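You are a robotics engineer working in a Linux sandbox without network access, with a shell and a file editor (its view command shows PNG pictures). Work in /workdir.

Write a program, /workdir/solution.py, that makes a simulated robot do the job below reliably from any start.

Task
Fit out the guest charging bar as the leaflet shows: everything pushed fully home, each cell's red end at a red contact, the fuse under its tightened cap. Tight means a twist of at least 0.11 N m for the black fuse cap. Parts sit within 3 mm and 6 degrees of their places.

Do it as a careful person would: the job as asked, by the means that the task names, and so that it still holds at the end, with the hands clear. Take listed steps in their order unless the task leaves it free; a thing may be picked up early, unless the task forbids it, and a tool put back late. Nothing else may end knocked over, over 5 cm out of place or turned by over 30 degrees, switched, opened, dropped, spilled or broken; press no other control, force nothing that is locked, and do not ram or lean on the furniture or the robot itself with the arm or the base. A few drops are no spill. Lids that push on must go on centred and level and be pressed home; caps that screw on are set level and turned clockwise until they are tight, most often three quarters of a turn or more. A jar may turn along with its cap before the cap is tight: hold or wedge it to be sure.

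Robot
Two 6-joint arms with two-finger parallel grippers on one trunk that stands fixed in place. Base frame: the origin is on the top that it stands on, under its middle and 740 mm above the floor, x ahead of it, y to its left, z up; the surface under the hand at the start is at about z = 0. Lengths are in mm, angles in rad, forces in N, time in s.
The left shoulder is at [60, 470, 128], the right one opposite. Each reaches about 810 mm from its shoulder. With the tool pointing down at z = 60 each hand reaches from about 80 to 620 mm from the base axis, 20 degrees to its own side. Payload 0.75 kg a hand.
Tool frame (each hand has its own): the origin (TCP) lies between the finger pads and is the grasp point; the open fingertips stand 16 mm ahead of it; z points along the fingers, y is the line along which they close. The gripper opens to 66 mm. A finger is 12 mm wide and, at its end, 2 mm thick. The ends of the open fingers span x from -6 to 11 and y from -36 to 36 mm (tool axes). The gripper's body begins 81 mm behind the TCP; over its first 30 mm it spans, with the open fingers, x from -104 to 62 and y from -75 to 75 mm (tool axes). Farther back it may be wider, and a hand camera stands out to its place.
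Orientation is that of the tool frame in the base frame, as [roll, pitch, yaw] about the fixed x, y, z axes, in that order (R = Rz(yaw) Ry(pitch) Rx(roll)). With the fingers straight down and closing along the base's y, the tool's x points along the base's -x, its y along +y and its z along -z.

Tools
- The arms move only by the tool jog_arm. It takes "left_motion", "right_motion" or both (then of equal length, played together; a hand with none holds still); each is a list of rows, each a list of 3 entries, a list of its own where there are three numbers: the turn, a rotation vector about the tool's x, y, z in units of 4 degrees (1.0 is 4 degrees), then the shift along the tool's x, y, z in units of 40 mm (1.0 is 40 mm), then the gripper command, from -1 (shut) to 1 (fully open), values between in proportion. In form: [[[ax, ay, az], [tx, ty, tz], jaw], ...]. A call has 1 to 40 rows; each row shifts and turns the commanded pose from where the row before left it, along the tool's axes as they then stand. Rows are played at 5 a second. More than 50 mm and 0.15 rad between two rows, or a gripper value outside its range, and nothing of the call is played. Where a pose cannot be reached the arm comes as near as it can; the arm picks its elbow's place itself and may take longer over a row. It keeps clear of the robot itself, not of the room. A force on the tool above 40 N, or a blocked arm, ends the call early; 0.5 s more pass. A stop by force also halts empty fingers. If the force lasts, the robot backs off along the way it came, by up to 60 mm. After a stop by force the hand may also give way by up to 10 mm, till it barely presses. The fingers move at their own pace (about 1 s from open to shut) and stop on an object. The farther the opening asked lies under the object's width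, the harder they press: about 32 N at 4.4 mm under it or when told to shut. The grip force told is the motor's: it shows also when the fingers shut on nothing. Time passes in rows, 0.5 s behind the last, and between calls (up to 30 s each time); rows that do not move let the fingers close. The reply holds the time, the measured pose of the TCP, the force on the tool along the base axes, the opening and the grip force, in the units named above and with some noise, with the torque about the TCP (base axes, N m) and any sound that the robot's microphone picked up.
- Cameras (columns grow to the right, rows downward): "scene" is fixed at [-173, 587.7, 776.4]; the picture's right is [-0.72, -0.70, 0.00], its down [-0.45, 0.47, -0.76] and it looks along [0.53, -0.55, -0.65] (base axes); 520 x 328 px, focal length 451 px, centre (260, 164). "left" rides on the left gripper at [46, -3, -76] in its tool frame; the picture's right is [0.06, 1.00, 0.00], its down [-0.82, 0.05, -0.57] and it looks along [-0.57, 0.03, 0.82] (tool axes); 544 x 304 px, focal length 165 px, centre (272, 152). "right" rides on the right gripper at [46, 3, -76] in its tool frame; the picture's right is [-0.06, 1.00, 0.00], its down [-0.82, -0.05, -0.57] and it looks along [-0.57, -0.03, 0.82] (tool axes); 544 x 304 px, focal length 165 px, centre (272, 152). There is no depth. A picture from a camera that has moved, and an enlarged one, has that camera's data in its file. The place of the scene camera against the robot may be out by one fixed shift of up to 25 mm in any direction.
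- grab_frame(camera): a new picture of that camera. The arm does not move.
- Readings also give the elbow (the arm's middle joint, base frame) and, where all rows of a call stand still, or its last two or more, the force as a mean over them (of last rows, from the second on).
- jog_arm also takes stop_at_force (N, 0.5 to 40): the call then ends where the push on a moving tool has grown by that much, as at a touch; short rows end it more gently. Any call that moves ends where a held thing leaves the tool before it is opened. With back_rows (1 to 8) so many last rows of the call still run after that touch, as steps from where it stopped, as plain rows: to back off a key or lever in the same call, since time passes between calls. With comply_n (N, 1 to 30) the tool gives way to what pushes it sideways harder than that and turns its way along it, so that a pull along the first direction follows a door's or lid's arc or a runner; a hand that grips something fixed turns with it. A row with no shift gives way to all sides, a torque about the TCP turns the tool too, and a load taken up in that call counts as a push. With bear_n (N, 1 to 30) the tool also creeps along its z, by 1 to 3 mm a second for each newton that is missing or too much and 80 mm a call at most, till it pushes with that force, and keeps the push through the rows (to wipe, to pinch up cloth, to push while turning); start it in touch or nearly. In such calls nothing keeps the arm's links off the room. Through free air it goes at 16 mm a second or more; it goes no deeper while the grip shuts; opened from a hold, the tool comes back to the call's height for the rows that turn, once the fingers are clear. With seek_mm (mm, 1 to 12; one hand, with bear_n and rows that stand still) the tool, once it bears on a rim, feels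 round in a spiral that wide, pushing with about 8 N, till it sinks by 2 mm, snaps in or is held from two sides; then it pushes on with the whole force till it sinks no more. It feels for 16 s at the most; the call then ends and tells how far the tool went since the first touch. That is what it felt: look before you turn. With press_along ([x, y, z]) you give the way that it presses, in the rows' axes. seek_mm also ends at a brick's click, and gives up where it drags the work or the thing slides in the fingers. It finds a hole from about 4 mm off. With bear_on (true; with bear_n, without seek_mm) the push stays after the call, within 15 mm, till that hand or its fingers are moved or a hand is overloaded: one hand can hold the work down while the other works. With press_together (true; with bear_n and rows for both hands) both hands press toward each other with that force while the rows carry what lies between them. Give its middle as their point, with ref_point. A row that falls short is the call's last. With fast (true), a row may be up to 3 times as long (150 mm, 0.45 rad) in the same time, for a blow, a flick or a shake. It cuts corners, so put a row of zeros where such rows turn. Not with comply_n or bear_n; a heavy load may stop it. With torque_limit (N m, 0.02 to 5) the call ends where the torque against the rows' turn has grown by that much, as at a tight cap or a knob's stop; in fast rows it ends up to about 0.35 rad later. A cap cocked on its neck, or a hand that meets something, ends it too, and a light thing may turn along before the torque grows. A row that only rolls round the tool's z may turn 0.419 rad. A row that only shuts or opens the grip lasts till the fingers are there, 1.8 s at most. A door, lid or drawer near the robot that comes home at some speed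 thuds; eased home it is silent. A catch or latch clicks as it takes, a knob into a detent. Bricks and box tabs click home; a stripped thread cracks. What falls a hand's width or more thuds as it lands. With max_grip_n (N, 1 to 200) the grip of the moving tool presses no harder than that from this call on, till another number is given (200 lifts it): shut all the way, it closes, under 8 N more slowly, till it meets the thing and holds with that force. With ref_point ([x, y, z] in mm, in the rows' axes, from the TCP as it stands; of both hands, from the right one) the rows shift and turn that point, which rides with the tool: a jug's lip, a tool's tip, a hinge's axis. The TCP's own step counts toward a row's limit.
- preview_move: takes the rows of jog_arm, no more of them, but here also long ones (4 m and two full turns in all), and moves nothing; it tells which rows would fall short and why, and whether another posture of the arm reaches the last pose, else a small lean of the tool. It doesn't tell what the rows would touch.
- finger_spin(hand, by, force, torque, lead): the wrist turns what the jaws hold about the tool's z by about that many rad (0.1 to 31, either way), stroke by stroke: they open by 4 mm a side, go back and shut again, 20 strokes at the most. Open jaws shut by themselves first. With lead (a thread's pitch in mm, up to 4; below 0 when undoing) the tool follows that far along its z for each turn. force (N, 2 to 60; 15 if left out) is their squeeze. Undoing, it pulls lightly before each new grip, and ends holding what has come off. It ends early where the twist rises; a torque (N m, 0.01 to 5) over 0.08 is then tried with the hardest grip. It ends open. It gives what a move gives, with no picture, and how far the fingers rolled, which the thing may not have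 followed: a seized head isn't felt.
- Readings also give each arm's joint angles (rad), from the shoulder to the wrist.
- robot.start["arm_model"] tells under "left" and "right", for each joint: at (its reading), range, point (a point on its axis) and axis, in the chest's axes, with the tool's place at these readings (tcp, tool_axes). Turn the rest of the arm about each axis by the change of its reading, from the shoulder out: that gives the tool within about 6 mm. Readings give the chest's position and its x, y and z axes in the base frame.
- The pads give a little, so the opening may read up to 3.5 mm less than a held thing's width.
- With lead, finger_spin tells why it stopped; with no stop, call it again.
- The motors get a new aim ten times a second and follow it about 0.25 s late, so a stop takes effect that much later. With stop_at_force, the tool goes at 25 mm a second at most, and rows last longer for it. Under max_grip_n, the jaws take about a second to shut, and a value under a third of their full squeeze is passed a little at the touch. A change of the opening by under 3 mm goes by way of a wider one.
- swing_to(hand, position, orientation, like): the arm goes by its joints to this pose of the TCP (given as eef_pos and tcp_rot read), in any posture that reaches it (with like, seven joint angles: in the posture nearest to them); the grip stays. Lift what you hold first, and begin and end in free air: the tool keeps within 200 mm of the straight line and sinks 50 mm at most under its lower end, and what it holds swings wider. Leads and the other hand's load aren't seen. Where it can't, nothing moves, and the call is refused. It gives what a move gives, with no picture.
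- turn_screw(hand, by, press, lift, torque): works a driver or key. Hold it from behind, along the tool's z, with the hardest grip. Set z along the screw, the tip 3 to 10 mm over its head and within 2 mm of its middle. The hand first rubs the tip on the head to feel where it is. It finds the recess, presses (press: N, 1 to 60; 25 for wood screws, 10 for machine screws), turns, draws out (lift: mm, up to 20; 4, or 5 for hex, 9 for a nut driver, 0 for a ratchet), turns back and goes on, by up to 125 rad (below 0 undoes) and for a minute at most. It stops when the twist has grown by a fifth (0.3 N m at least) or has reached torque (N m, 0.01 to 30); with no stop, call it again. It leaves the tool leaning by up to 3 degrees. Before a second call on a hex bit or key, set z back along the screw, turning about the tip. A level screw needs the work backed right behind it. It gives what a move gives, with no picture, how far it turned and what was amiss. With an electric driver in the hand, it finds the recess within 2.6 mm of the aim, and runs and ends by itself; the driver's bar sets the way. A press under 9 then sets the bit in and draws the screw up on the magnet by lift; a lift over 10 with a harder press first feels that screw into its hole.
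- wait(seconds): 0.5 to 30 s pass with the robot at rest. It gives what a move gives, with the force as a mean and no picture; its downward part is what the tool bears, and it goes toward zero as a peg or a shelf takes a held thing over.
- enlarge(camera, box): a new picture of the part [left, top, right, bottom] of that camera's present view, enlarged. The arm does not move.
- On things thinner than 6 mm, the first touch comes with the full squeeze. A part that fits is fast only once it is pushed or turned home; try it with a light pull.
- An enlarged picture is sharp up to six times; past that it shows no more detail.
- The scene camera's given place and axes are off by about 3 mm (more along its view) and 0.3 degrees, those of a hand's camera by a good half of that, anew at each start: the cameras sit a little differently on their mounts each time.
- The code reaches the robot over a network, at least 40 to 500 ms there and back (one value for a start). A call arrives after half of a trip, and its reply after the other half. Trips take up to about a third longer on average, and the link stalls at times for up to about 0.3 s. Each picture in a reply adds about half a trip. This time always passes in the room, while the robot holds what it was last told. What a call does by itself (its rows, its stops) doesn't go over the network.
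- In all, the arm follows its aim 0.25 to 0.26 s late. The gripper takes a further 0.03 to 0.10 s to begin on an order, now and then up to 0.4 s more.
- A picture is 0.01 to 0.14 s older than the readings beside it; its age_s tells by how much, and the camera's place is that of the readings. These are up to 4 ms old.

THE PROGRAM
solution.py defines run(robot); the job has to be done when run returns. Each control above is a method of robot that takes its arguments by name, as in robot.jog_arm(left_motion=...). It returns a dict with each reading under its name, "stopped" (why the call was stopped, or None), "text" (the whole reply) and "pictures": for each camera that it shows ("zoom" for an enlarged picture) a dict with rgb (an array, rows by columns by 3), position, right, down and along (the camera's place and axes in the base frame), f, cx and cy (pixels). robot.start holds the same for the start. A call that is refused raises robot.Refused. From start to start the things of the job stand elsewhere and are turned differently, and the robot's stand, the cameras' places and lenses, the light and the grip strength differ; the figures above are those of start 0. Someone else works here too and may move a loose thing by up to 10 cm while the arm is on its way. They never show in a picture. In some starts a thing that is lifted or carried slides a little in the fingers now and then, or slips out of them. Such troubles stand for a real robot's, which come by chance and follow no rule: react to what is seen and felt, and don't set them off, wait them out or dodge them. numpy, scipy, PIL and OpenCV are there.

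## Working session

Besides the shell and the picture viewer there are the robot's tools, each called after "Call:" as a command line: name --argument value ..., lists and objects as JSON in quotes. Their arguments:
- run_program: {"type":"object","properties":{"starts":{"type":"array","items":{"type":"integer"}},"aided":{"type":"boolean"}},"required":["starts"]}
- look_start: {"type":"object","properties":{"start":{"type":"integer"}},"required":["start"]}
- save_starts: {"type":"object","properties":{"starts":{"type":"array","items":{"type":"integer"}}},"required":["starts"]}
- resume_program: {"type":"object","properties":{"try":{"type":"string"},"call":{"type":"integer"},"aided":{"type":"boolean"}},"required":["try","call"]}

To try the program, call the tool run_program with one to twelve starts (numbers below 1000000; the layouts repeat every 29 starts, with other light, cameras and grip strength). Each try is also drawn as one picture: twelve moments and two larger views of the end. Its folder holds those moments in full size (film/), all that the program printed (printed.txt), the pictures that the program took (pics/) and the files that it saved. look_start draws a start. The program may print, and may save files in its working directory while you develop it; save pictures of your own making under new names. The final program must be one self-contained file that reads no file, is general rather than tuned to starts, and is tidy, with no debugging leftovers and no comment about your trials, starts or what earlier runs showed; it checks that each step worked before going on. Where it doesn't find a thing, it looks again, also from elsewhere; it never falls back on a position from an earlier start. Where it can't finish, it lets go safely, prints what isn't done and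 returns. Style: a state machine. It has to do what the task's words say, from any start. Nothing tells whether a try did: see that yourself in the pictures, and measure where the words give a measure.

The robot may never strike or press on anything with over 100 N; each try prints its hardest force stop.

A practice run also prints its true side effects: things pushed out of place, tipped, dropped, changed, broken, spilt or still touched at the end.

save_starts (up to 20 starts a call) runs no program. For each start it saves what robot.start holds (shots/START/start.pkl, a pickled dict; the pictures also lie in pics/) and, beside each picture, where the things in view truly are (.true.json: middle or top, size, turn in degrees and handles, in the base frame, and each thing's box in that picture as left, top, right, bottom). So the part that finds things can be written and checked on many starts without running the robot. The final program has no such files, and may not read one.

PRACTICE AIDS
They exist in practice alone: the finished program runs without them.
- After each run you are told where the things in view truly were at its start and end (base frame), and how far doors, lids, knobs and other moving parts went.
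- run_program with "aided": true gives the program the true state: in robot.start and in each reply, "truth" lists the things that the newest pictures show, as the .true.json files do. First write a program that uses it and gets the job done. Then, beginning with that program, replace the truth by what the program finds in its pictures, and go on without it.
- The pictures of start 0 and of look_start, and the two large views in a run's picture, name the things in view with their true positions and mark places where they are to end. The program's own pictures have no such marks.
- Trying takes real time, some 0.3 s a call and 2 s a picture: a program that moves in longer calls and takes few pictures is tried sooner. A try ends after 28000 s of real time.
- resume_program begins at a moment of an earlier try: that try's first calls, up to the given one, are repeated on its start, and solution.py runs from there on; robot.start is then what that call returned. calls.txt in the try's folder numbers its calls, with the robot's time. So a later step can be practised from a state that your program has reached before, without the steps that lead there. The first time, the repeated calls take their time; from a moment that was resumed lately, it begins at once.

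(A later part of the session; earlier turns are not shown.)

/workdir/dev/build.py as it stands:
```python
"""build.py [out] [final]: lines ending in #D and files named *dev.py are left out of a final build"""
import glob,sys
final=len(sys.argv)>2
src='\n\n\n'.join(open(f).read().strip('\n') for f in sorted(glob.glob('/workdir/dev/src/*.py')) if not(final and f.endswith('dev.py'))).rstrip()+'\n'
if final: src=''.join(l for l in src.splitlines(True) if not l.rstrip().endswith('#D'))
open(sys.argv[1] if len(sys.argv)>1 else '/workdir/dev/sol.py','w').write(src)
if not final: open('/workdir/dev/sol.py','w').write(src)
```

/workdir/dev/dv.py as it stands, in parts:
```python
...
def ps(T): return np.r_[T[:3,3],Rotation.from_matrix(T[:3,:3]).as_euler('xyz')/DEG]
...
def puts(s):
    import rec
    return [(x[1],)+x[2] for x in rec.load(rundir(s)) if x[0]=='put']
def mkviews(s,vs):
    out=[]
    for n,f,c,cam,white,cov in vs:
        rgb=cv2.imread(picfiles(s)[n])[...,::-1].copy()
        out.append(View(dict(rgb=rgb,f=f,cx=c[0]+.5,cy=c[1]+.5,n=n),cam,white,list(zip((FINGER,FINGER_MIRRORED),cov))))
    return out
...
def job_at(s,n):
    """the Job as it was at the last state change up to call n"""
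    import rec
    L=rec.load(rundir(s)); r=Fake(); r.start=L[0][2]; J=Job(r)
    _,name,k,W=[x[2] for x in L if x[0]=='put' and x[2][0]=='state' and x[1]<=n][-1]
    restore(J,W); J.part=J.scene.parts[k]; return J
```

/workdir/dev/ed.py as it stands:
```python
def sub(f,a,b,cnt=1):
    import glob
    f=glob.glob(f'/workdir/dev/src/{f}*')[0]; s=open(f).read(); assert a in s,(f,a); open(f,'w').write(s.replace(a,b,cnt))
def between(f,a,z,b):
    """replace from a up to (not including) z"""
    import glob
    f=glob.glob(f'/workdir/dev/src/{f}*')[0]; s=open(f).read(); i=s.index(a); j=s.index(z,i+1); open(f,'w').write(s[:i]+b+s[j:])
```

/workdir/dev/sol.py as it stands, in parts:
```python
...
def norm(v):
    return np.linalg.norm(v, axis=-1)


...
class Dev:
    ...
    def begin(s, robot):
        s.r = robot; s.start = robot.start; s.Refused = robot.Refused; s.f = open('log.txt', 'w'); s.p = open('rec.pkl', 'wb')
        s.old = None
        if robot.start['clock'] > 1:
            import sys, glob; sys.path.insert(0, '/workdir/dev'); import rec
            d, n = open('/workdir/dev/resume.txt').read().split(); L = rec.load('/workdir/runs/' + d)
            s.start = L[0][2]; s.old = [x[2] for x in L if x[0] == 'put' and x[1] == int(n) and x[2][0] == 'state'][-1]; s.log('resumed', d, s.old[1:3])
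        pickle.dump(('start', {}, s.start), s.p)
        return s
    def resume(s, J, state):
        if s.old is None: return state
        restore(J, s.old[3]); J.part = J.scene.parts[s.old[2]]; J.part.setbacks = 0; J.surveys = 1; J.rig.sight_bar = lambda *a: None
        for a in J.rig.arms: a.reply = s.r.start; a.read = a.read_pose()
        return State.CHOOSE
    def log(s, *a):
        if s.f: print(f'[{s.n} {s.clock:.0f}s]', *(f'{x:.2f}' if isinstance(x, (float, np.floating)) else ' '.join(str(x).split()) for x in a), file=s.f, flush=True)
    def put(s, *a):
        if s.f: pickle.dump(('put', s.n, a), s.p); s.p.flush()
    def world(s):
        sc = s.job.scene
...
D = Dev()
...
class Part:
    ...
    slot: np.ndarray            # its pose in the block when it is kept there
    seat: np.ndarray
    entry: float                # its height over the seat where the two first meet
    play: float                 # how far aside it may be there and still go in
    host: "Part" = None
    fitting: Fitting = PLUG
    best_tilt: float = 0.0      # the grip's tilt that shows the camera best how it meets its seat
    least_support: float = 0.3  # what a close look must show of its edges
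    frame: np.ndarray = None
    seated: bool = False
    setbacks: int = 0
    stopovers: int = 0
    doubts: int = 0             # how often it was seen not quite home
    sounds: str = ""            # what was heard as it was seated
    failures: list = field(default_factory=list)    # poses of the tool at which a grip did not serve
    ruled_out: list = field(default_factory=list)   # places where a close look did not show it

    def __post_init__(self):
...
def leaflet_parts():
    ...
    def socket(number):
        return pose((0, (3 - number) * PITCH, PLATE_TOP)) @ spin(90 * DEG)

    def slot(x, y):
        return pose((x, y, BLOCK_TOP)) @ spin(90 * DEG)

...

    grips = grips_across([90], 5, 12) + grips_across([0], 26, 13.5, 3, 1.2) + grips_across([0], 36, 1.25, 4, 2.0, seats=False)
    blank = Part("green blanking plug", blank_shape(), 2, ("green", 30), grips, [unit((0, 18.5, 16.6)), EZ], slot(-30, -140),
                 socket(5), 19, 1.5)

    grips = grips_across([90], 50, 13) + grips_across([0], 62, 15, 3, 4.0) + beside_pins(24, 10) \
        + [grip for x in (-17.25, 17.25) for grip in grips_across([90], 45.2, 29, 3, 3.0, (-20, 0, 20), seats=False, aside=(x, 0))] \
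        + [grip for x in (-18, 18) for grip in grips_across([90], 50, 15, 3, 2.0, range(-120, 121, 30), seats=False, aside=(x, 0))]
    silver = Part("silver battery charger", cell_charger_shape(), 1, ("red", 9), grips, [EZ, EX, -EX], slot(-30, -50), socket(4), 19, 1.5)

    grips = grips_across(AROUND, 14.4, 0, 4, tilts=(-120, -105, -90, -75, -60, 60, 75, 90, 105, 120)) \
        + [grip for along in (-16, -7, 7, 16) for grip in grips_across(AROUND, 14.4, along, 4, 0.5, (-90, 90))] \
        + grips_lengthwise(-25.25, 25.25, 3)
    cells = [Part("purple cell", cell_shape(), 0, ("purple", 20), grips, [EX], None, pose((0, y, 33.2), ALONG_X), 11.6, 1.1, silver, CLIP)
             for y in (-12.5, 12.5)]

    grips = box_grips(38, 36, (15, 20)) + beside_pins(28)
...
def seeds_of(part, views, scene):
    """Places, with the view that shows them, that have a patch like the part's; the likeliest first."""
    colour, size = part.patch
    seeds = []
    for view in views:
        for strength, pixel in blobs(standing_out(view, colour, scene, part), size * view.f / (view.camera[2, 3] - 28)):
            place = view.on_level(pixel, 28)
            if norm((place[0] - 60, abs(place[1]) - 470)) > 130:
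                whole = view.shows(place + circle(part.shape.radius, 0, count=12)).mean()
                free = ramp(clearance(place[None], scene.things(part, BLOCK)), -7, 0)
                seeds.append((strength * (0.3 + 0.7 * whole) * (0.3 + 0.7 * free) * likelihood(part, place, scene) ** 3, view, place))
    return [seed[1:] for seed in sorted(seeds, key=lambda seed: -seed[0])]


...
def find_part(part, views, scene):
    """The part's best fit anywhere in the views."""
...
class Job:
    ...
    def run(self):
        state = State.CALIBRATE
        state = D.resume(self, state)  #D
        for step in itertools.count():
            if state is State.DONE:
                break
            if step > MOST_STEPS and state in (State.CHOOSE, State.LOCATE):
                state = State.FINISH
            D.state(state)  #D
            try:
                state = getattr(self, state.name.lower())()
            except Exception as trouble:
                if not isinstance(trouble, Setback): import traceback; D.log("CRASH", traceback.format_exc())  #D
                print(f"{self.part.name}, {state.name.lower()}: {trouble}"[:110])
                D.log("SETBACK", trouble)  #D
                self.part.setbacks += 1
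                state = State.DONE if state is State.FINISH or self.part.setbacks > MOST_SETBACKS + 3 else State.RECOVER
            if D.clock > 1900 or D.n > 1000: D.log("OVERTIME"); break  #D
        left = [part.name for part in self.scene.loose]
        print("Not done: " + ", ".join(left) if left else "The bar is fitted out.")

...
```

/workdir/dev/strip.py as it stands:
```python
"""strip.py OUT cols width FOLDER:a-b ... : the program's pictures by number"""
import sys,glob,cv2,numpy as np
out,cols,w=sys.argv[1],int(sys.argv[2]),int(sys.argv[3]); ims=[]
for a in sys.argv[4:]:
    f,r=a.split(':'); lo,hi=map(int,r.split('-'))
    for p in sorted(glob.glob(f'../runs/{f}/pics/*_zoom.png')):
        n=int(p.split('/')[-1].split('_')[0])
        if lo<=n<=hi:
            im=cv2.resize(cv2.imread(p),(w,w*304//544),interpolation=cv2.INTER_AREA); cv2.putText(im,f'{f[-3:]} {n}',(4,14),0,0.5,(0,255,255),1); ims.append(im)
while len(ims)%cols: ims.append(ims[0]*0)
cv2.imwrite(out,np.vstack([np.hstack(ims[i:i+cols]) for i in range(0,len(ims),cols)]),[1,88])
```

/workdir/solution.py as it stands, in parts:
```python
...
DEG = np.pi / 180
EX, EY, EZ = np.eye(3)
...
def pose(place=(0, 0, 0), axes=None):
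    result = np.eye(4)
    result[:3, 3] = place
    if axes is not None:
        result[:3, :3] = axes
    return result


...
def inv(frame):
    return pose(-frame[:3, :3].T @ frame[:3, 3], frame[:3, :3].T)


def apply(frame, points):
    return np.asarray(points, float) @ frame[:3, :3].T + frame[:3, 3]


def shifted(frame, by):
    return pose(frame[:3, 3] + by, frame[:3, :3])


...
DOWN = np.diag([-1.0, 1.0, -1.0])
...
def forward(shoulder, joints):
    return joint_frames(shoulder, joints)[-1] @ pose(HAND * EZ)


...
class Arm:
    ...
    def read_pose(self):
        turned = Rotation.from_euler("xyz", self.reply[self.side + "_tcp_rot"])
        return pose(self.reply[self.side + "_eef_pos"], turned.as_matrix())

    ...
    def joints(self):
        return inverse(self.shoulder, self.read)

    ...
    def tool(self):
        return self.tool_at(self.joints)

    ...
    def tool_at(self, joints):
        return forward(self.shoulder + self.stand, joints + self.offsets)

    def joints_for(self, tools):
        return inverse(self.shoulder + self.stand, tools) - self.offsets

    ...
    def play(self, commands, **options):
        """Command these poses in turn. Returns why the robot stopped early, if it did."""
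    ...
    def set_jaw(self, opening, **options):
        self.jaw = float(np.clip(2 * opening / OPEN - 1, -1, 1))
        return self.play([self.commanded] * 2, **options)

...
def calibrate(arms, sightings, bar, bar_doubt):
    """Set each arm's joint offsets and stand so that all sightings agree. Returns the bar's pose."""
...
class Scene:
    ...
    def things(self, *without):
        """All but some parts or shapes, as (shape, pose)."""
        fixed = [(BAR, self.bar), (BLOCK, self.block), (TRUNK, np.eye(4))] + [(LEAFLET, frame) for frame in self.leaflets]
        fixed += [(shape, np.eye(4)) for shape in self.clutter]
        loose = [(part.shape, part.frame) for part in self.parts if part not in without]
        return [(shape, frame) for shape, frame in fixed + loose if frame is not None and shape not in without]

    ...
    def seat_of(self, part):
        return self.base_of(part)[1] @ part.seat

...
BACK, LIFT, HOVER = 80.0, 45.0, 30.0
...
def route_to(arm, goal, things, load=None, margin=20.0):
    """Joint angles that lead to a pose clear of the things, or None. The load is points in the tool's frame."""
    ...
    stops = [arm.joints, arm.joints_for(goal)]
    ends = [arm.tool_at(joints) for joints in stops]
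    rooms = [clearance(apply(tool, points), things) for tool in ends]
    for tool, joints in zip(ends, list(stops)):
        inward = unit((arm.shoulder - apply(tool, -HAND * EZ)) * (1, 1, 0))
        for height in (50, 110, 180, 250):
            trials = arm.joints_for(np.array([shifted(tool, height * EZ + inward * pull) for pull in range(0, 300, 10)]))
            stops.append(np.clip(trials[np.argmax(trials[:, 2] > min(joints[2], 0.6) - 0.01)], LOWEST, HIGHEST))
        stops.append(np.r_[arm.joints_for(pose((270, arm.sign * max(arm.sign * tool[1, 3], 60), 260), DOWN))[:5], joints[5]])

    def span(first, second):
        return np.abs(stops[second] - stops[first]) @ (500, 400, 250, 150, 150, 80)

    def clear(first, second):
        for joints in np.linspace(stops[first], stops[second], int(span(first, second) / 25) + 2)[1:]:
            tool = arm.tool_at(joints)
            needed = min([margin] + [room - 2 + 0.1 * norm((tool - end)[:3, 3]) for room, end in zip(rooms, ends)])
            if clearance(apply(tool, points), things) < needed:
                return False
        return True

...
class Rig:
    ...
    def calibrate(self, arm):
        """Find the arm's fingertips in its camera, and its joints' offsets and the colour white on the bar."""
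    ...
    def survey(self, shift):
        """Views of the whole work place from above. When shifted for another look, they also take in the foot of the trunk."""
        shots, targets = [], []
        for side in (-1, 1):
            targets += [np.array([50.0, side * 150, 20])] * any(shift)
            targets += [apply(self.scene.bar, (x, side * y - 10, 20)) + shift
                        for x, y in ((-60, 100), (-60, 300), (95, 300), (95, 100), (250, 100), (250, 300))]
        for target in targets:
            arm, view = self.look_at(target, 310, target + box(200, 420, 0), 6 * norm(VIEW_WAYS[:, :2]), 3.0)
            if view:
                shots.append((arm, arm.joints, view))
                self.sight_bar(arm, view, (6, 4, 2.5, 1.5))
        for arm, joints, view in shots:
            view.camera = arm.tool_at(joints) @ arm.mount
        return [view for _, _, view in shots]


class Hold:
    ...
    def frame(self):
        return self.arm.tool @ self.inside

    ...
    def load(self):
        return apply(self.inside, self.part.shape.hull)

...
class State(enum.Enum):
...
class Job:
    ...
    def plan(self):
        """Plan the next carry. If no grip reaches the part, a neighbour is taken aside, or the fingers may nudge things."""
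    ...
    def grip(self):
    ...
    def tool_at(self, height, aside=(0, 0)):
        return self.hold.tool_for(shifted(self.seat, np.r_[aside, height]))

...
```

```bash
cd /workdir/dev; python3 - <<'E'
from ed import *
sub('75','''they also take in the foot of the trunk."""''','''they also take in the table around the trunk."""''')
sub('75','''            targets += [np.array([50.0, side * 150, 20])] * any(shift)
''','''            targets += [np.array([x, side * y, 20.0]) for x, y in ((-70, 170), (50, 150)) if any(shift)]
''')
sub('70','''[:5], joints[5]])

    def span''','''[:5], joints[5]])
        if tool[0, 3] < 40:     # a way round the trunk
            stops.append(np.r_[arm.joints_for(pose((0, arm.sign * 220, 200), DOWN))[:5], joints[5]])

    def span''')
sub('12','''            d, n = open('/workdir/dev/resume.txt').read().split(); L''','''            d, n = open('/workdir/dev/resume.txt').read().split()
            if d.isdigit():
                s.start = pickle.load(open(f'/workdir/shots/{d}/start.pkl', 'rb')); s.old = int(n); pickle.dump(('start', {}, s.start), s.p); return s
            L''')
sub('12','''        if s.old is None: return state
''','''        if s.old is None: return state
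        if isinstance(s.old, int):
            for a in J.rig.arms: a.reply = s.r.start; a.commanded = a.read = a.read_pose()
            for a in J.rig.arms: a.set_jaw(66); a.play([shifted(a.read, (260 - a.read[2, 3]) * EZ)])
            J.calibrate()
            for p in J.scene.parts[:s.old]: p.frame = J.scene.seat_of(p); p.seated = True
            J.part = J.scene.parts[s.old]; J.part.setbacks = 2; J.surveys = 1
            return State.SURVEY
''')
E
echo "406 3" > resume.txt; python3 build.py; python3 build.py /workdir/solution.py; ls ../shots/406
```

```text
pics
start.pkl
```

Call:
resume_program --try "040_start406" --call 261

```text
start 406: the program ran to its end; ended at 1564 s after 438 calls; force stops 1, the hardest at 46 N; side effects: none; picture: runs/042_start406/film.png
truly, at the start (base frame, mm): white usb charger middle [295.0, -12.0, 28.0], turned 90.0 degrees; black usb charger middle [266.0, 238.0, 19.0], turned 64.0 degrees; red travel adaptor middle [348.0, 0.0, 29.0], turned 90.0 degrees; silver battery charger middle [348.0, -90.0, 34.0], turned 90.0 degrees; green blanking plug middle [294.0, 88.0, 14.0], turned -89.0 degrees; yellow night light middle [291.0, -134.0, 30.0], turned -38.0 degrees; teal mini fan middle [416.0, 35.0, 55.0], turned 90.0 degrees; blue flat-pin charger middle [293.0, -250.0, 23.0], turned -178.0 degrees; purple cell middle [390.0, -185.0, 35.0], turned -90.0 degrees; purple cell middle [428.0, -185.0, 35.0], turned 90.0 degrees; black fuse cap middle [319.0, -376.0, 13.0], turned -1.0 degrees; power bank leaflet middle [573.0, 580.0, 133.0], turned -90.0 degrees; yellow fuse middle [316.0, 359.0, 23.0], turned -90.0 degrees; orange case lid middle [370.0, 580.0, 9.0], turned -90.0 degrees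; yellow disc middle [370.0, -470.0, 13.0], turned -70.0 degrees; thumb screw middle [312.0, 313.0, 19.0], turned 90.0 degrees
truly, at the end (base frame, mm): white usb charger middle [295.0, -12.0, 28.0], turned 90.0 degrees; black usb charger middle [266.0, 238.0, 19.0], turned 64.0 degrees; red travel adaptor middle [348.0, 0.0, 29.0], turned 90.0 degrees; silver battery charger middle [-74.0, -119.0, 31.0], turned 6.0 degrees; green blanking plug middle [230.0, -208.0, 40.0], turned 90.0 degrees; yellow night light middle [291.0, -134.0, 30.0], turned -38.0 degrees; teal mini fan middle [416.0, 35.0, 55.0], turned 90.0 degrees; blue flat-pin charger middle [293.0, -250.0, 23.0], turned -178.0 degrees; purple cell middle [389.0, -185.0, 35.0], turned -90.0 degrees; purple cell middle [427.0, -185.0, 35.0], turned 90.0 degrees; black fuse cap middle [230.0, -272.0, 53.0], turned -128.0 degrees; blue disc middle [240.0, -470.0, 16.0], turned -70.0 degrees; circuit board middle [266.0, 359.0, 24.0], turned -90.0 degrees; battery case middle [245.0, 580.0, 11.0], turned -90.0 degrees; yellow fuse middle [316.0, 359.0, 23.0], turned -90.0 degrees; yellow disc middle [370.0, -470.0, 13.0], turned -70.0 degrees
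silver battery charger, search: it was not where it had been
silver battery charger, search: it was not where it had been
silver battery charger, search: it was not where it had been
silver battery charger, choose: it is not to be seen
silver battery charger, search: it was not where it had been
silver battery charger, search: it was not where it had been
silver battery charger, search: it was not where it had been
silver battery charger, search: it was not where it had been
white USB charger, grip: the fingers met something
silver battery charger, search: it was not where it had been
silver battery charger, search: it was not where it had been
Not done: silver battery charger, purple cell, purple cell, red travel adaptor, black USB charger, white USB charger, blue flat-pin charger, teal mini fan, yellow night light
```

```bash
cd /workdir/dev; cp final_040.py /workdir/solution.py; grep -n "silver\|located\|searched\|SETBACK\|leg" ../runs/042_start406/log.txt | cut -c1-170 | head -50; python3 - <<'E'
import json,glob
for f in sorted(glob.glob('../runs/042_start406/pics/*_zoom.json')):
    j=json.load(open(f))
    if j['position'][0]<0: print(f[-13:-10],[round(x) for x in j['position']],end=' | ')
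E
```

```text
9:[20 558s] == SURVEY silver battery charger cpu 2
16:[53 598s] found silver battery charger [ 309.9 148.5 31.4 21.4 79.3 -158.5] 0.29 1.00
19:[53 598s] == CHOOSE silver battery charger cpu 57
20:[53 598s] == LOCATE silver battery charger cpu 57
21:[57 633s] located [296.1 157.2 57.1 126. -2.9 -89.8] [0.22] 0.79 227.57 moved [-13.8 8.6 25.8 -88.5 -37.5 -18.7]
22:[57 633s] == SEARCH silver battery charger cpu 61
23:[61 642s] searched [344.7 -90.5 23.9 -0. -0. 89.3] 0.02 0.89
24:[61 642s] SETBACK it was not where it had been
25:[61 642s] == RECOVER silver battery charger cpu 61
26:[61 642s] == SURVEY silver battery charger cpu 61
33:[95 687s] found silver battery charger [ 475.2 60.7 44.3 -117.9 32.5 74.8] 0.35 0.89
36:[95 687s] == CHOOSE silver battery charger cpu 102
37:[95 687s] == LOCATE silver battery charger cpu 102
38:[99 724s] located [469.4 59.7 42.1 110.4 51.3 -74.5] [0.18] 0.88 683.53 moved [ -5.8 -1. -2.2 -86.8 8.3 -29.2]
39:[99 724s] == SEARCH silver battery charger cpu 105
40:[103 732s] searched [454.8 -80.2 31.4 22.8 84.1 22.6] 0.25 0.65
41:[103 732s] SETBACK it was not where it had been
42:[103 732s] == RECOVER silver battery charger cpu 112
43:[103 732s] == SURVEY silver battery charger cpu 112
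50:[137 786s] found silver battery charger [312. -84.2 36.8 -61.1 72.9 117.4] 0.22 1.00
53:[137 786s] == CHOOSE silver battery charger cpu 151
54:[137 786s] == LOCATE silver battery charger cpu 151
55:[141 823s] located [ 302.4 -65.6 41.1 -103.1 43.4 80.7] [0.22] 1.00 484.39 moved [ -9.6 18.7 4.3 30.8 -17.4 0.6]
56:[141 823s] == SEARCH silver battery charger cpu 156
57:[145 834s] searched [ 505.2 -23.7 12. -126.8 21.3 -61.9] 0.00 1.00
58:[145 834s] SETBACK it was not where it had been
59:[145 834s] == RECOVER silver battery charger cpu 157
60:[145 834s] == SURVEY silver battery charger cpu 157
67:[181 892s] found silver battery charger [ -66.1 -48.2 14.3 -112.2 39.2 -99.9] 0.00 0.88
70:[181 892s] == CHOOSE silver battery charger cpu 186
71:[181 892s] SETBACK it is not to be seen
72:[181 892s] == RECOVER silver battery charger cpu 186
73:[181 892s] == SURVEY silver battery charger cpu 186
80:[207 957s] found silver battery charger [238.7 514. 20.4 1.7 -10.2 -90.5] 0.35 0.70
83:[207 957s] == CHOOSE silver battery charger cpu 235
84:[207 957s] == LOCATE silver battery charger cpu 235
85:[211 993s] located [246. 529.4 20.7 1.1 -14.6 88.6] [0.] 1.00 0.00 moved [ 7.3 15.4 0.3 -0.9 -6.8 178.9]
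86:[211 993s] == SEARCH silver battery charger cpu 240
87:[215 1002s] searched [ 247.6 557.8 33.9 -119.3 84. -25.4] 0.23 0.68
88:[215 1002s] SETBACK it was not where it had been
89:[215 1002s] == RECOVER silver battery charger cpu 269
90:[215 1002s] == SURVEY silver battery charger cpu 269
97:[249 1076s] found silver battery charger [311.3 166.2 37.7 171.9 76.3 -7.8] 0.22 1.00
100:[249 1076s] == CHOOSE silver battery charger cpu 325
101:[249 1076s] == LOCATE silver battery charger cpu 325
102:[253 1112s] located [305. 167.5 29.5 100.7 -2.3 -88.9] [0.18] 0.99 519.14 moved [ -6.4 1.4 -8.2 -88.4 0.7 -18.2]
103:[253 1112s] == SEARCH silver battery charger cpu 328
104:[257 1119s] searched [336.1 154.8 42.6 111.6 -1.7 -89.2] 0.00 1.00
105:[257 1119s] SETBACK it was not where it had been
106:[257 1119s] == RECOVER silver battery charger cpu 330
325 [-72, -165, 324] | 343 [-68, 172, 324] | 370 [-71, -173, 332] | 388 [-69, 170, 326] | 414 [-75, -172, 331] | 432 [-68, 169, 325] | 458 [-73, -172, 331] | 476 [-68, 174, 325] | 531 [-73, -175, 332] | 549 [-68, 171, 326] | 575 [-70, -173, 331] | 592 [-68, 172, 324] | 618 [-73, -173, 332] | 635 [-70, 171, 322] | 661 [-70, -176, 332] | 678 [-69, 172, 325] | 
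```

```bash
cd /workdir/dev; python3 strip.py /tmp/f.jpg 3 544 042_start406:325-325 042_start406:343-343 042_start406:458-458; cat t_one.py; sed -n 60,120p dv.py
```

```text
from t_plan import *
s=sys.argv[1]
for n in sys.argv[2:]:
    J=job_at(s,int(n)); J.part.setbacks=0; J.part.failures=[]; p=J.part; t=time.time()
    try: st=J.plan()
    except Setback as e: print(n,e); continue
    if st is State.LOCATE: print('aside',J.part.name); continue
    L=J.leg; T=p.frame@L.grip.tool
    print(n,ps(p.frame),'w',L.grip.width,'tilt',round(L.grip.tilt/DEG),'cost',round(L.grip.cost,1),'room',room_cost(T,L.grip.width,J.scene.things(p),4),'goal',ps(L.goal),L.seats,round(time.time()-t,1))
            _,tag,pic,cam,white,cov,tool,op,items=x[2]
            v=View(pic,cam,white,list(zip((FINGER,FINGER_MIRRORED),cov))); v.tag,v.n,v.tool,v.op,v.items=tag,x[1],tool,op,items; out.append(v)
    return out
def survey_of(s):
    d=sorted(glob.glob(f'/workdir/runs/*_start{s}/survey.pkl'))[-1]; D=pickle.load(open(d,'rb')); out=[]
    for tag,side,tool,pic,op in D['views']:
        _,_,mount,white=D['arms'][side]; v=View(pic,tool@mount,white,fingers(inv(mount),op)); v.tag=tag; v.side=side; out.append(v)
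    return D,out
def truth_of(s):
    out={}
    for c in ('scene','left','right'):
        for t in json.load(open(f'/workdir/shots/{s%29}/pics/000_{c}.true.json'))['things']: out[(t['name'],round(t['centre'][0]/10))]=t
    return list(out.values())
TN={'fuse':'ceramic fuse','fuse cap':'black fuse cap'}
def rundir(s): return sorted(glob.glob(f'/workdir/runs/*_start{s}'))[-1] if '_' not in str(s) else '/workdir/runs/'+s
@functools.cache
def picfiles(s):
    import rec
    L=[x for x in rec.load(rundir(s)) if x[0]!='put']
    return dict(zip([k for k,x in enumerate(L) if x[0]=='enlarge'][::-1],sorted(glob.glob(rundir(s)+'/pics/*_zoom.png'),key=lambda f:-int(os.path.basename(f).split('_')[0]))))
@functools.cache
def puts(s):
    import rec
    return [(x[1],)+x[2] for x in rec.load(rundir(s)) if x[0]=='put']
def mkviews(s,vs):
    out=[]
    for n,f,c,cam,white,cov in vs:
        rgb=cv2.imread(picfiles(s)[n])[...,::-1].copy()
        out.append(View(dict(rgb=rgb,f=f,cx=c[0]+.5,cy=c[1]+.5,n=n),cam,white,list(zip((FINGER,FINGER_MIRRORED),cov))))
    return out
class Fake: Refused=KeyError
def job_at(s,n):
    """the Job as it was at the last state change up to call n"""
    import rec
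    L=rec.load(rundir(s)); r=Fake(); r.start=L[0][2]; J=Job(r)
    _,name,k,W=[x[2] for x in L if x[0]=='put' and x[2][0]=='state' and x[1]<=n][-1]
    restore(J,W); J.part=J.scene.parts[k]; return J
```

View /tmp/f.jpg

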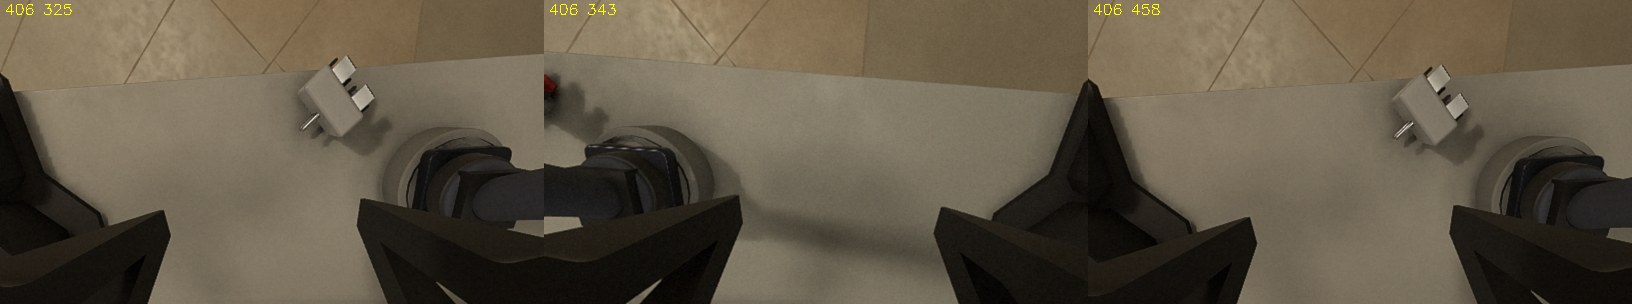

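```bash
cd /workdir/dev; python3 - <<'E'
from ed import *
sub('60','''    frame: np.ndarray = None
''','''    other_patches: tuple = ()   # what else it is spotted by, once it has been looked for in vain
    frame: np.ndarray = None
''')
sub('60','''slot(-30, -50), socket(4), 19, 1.5)''','''slot(-30, -50), socket(4), 19, 1.5,
                  other_patches=(("white", 14),))''')
sub('65','''    colour, size = part.patch
    seeds = []
    for view in views:
''','''    patches, seeds = [part.patch, *(part.other_patches if part.setbacks else ())], []
    for view, (colour, size) in itertools.product(views, patches):
''')
E
python3 build.py; cat > t_tmp.py <<'E'
from dv import *
s='042_start406'
for x in [x for x in puts(s) if x[1]=='views' and x[2]=='survey'][:3]:
    J=job_at(s,x[0]); views=mkviews(s,x[3]); sc=J.scene; p=sc.parts[3]; p.frame=None
    keep={q:q.frame for q in sc.parts}
    order=sorted(sc.loose,key=plainness)
    for q in order[order.index(p):]: q.frame=None
    t=time.time(); S=seeds_of(p,views,sc)
    print(x[0],len(S),[k for k,(v,pl) in enumerate(S) if norm(pl[:2]-(-74,-119))<50],'clutter',[(c.low[:2].round(),c.high[:2].round()) for c in sc.clutter if c.low[0]<50])
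    f=find_part(p,views,sc); print(ps(f.frame),f.support,f.belief,f.length,round(time.time()-t),flush=True)
E
timeout 200 python3 t_tmp.py
```

```text
53 284 [14, 18, 23, 36, 137, 189] clutter []
[ -69.69 -126.01   31.01 -162.68   89.98  -33.58] 0.5599352849723768 0.8315532205865259 294.6673748386183 25
95 286 [16, 21, 25, 30, 52, 106] clutter []
[ -68.64 -125.7    31.01 -155.59   89.99  -27.15] 0.5459065024372007 0.8315993271505582 296.24287587674587 19
137 219 [6, 12, 13, 26, 46, 77] clutter []
[ -68.82 -125.42   31.01 -131.08   89.99   -3.12] 0.5407383079392805 0.8308242512573498 303.3990434820858 15
```

```bash
cd /workdir/dev; cat > t_tmp.py <<'E'
from dv import *
s='042_start406'
J=job_at(s,53); sc=J.scene; p=sc.parts[3]; J.part=p
p.frame=pose((-69.69,-126.01,31.01),Rotation.from_euler('xyz',np.array([-162.68,89.98,-33.58])*DEG).as_matrix())
t=time.time(); st=J.plan(); L=J.leg; T=p.frame@L.grip.tool; a=L.arm
print(st,a.side,'w',L.grip.width,'tool',ps(T),'goal',ps(L.goal),L.seats,time.time()-t)
r=route_to(a,T@pose(-BACK*EZ),sc.things()); print([ps(a.tool_at(q))[:3] for q in r] if r else r)
a.read=forward(a.shoulder,a.joints_for(shifted(T,LIFT*EZ)))
r=route_to(a,shifted(L.goal,LIFT*EZ)@L.grip.tool,sc.things(p),apply(inv(L.grip.tool),p.shape.hull)); print([ps(a.tool_at(q))[:3] for q in r] if r else r)
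E
timeout 100 python3 t_tmp.py; python3 - <<'E'
from ed import *
sub('80','if D.clock > 1900 or D.n > 1000:','if D.clock > 1900 or D.n > 1000 or isinstance(D.old, int) and (D.n > 140 or self.scene.parts[D.old].seated):')
E
python3 build.py /workdir/solution.py
```

```text
State.APPROACH right w 50 tool [ -79.63 -113.79   41.   -179.99   -0.02  -50.9 ] goal [ 124.08 -170.     31.   -180.     90.      0.  ] False 0.25211262702941895
[array([   0., -220.,  200.]), array([ -79.65, -113.77,  121.  ])]
[array([   0., -220.,  200.]), array([ 108.33, -170.  ,   86.  ])]
```

Call:
resume_program --try "040_start406" --call 261

```text
start 406: the program ran to its end; ended at 854 s after 143 calls; force stops 0; side effects: gb cells is still touched; picture: runs/043_start406/film.png
truly, at the start (base frame, mm): white usb charger middle [295.0, -12.0, 28.0], turned 90.0 degrees; black usb charger middle [266.0, 238.0, 19.0], turned 64.0 degrees; red travel adaptor middle [348.0, 0.0, 29.0], turned 90.0 degrees; silver battery charger middle [348.0, -90.0, 34.0], turned 90.0 degrees; green blanking plug middle [294.0, 88.0, 14.0], turned -89.0 degrees; yellow night light middle [291.0, -134.0, 30.0], turned -38.0 degrees; teal mini fan middle [416.0, 35.0, 55.0], turned 90.0 degrees; blue flat-pin charger middle [293.0, -250.0, 23.0], turned -178.0 degrees; purple cell middle [390.0, -185.0, 35.0], turned -90.0 degrees; purple cell middle [428.0, -185.0, 35.0], turned 90.0 degrees; black fuse cap middle [319.0, -376.0, 13.0], turned -1.0 degrees; power bank leaflet middle [573.0, 580.0, 133.0], turned -90.0 degrees; yellow fuse middle [316.0, 359.0, 23.0], turned -90.0 degrees; orange case lid middle [370.0, 580.0, 9.0], turned -90.0 degrees; yellow disc middle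 [370.0, -470.0, 13.0], turned -70.0 degrees; thumb screw middle [312.0, 313.0, 19.0], turned 90.0 degrees
truly, at the end (base frame, mm): white usb charger middle [295.0, -12.0, 28.0], turned 90.0 degrees; black usb charger middle [266.0, 238.0, 19.0], turned 64.0 degrees; red travel adaptor middle [348.0, 0.0, 29.0], turned 90.0 degrees; silver battery charger middle [230.0, -120.0, 62.0], turned 90.0 degrees; green blanking plug middle [230.0, -208.0, 40.0], turned 90.0 degrees; yellow night light middle [291.0, -134.0, 30.0], turned -38.0 degrees; teal mini fan middle [416.0, 35.0, 55.0], turned 90.0 degrees; blue flat-pin charger middle [293.0, -250.0, 23.0], turned -178.0 degrees; purple cell middle [389.0, -185.0, 35.0], turned -90.0 degrees; purple cell middle [427.0, -185.0, 35.0], turned 90.0 degrees; plug block middle [378.0, -40.0, 18.0], turned -90.0 degrees; circuit board middle [266.0, 359.0, 24.0], turned -90.0 degrees; battery case middle [245.0, 580.0, 11.0], turned -90.0 degrees; yellow fuse middle [316.0, 359.0, 23.0], turned -90.0 degrees; small parts block middle [280.0, 345.0, 10.0], turned -90.0 degrees; thumb screw middle [268.0, 313.0, 19.0], turned 90.0 degrees
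silver battery charger, search: it was not where it had been
solution.py:2029: UserWarning: Gimbal lock detected. Setting third angle to zero since it is not possible to uniquely determine all angles.
  state = getattr(self, state.name.lower())()
Not done: silver battery charger, purple cell, purple cell, red travel adaptor, black USB charger, white USB charger, blue flat-pin charger, teal mini fan, yellow night light
```

```bash
cd /workdir/dev; grep -n "leg\|SETBACK\|peck\|OVERTIME\|CRASH" ../runs/043_start406/log.txt | cut -c1-190 | head -12; python3 build.py /workdir/solution.py final; python3 lint.py /workdir/solution.py; diff final_040.py /workdir/solution.py; cp /workdir/solution.py final_044.py
```

```text
24:[61 641s] SETBACK it was not where it had been
40:[99 752s] leg right w 50 tilt 90.00 tool [ -79.1 -111.4 41. -180. 0. -50.6] goal [ 125.7 -170. 31. -180. 90. 0. ] False
57:[122 807s] leg right w 50 tilt -30.00 tool [ 99. -165.2 38.4 -180. 60.1 -179.1] goal [ 228. -120.5 40. 0. 0. 89.7] True
76:[143 854s] peck [0. 0.] [-0.12 -0.47 21.05] [ 1.16 0.57 12.85] IN [2.3, -0.5, 6.9]
77:[143 854s] OVERTIME
1056a1057
>     other_patches: tuple = ()   # what else it is spotted by, once it has been looked for in vain
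1140c1141,1142
<     silver = Part("silver battery charger", cell_charger_shape(), 1, ("red", 9), grips, [EZ, EX, -EX], slot(-30, -50), socket(4), 19, 1.5)
---
>     silver = Part("silver battery charger", cell_charger_shape(), 1, ("red", 9), grips, [EZ, EX, -EX], slot(-30, -50), socket(4), 19, 1.5,
>                   other_patches=(("white", 14),))
1328,1330c1330,1331
<     colour, size = part.patch
<     seeds = []
<     for view in views:
---
>     patches, seeds = [part.patch, *(part.other_patches if part.setbacks else ())], []
>     for view, (colour, size) in itertools.product(views, patches):
1480a1482,1483
>         if tool[0, 3] < 40:     # a way round the trunk
>             stops.append(np.r_[arm.joints_for(pose((0, arm.sign * 220, 200), DOWN))[:5], joints[5]])
1807c1810
<         """Views of the whole work place from above. When shifted for another look, they also take in the foot of the trunk."""
---
>         """Views of the whole work place from above. When shifted for another look, they also take in the table around the trunk."""
1810c1813
<             targets += [np.array([50.0, side * 150, 20])] * any(shift)
---
>             targets += [np.array([x, side * y, 20.0]) for x, y in ((-70, 170), (50, 150)) if any(shift)]
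```

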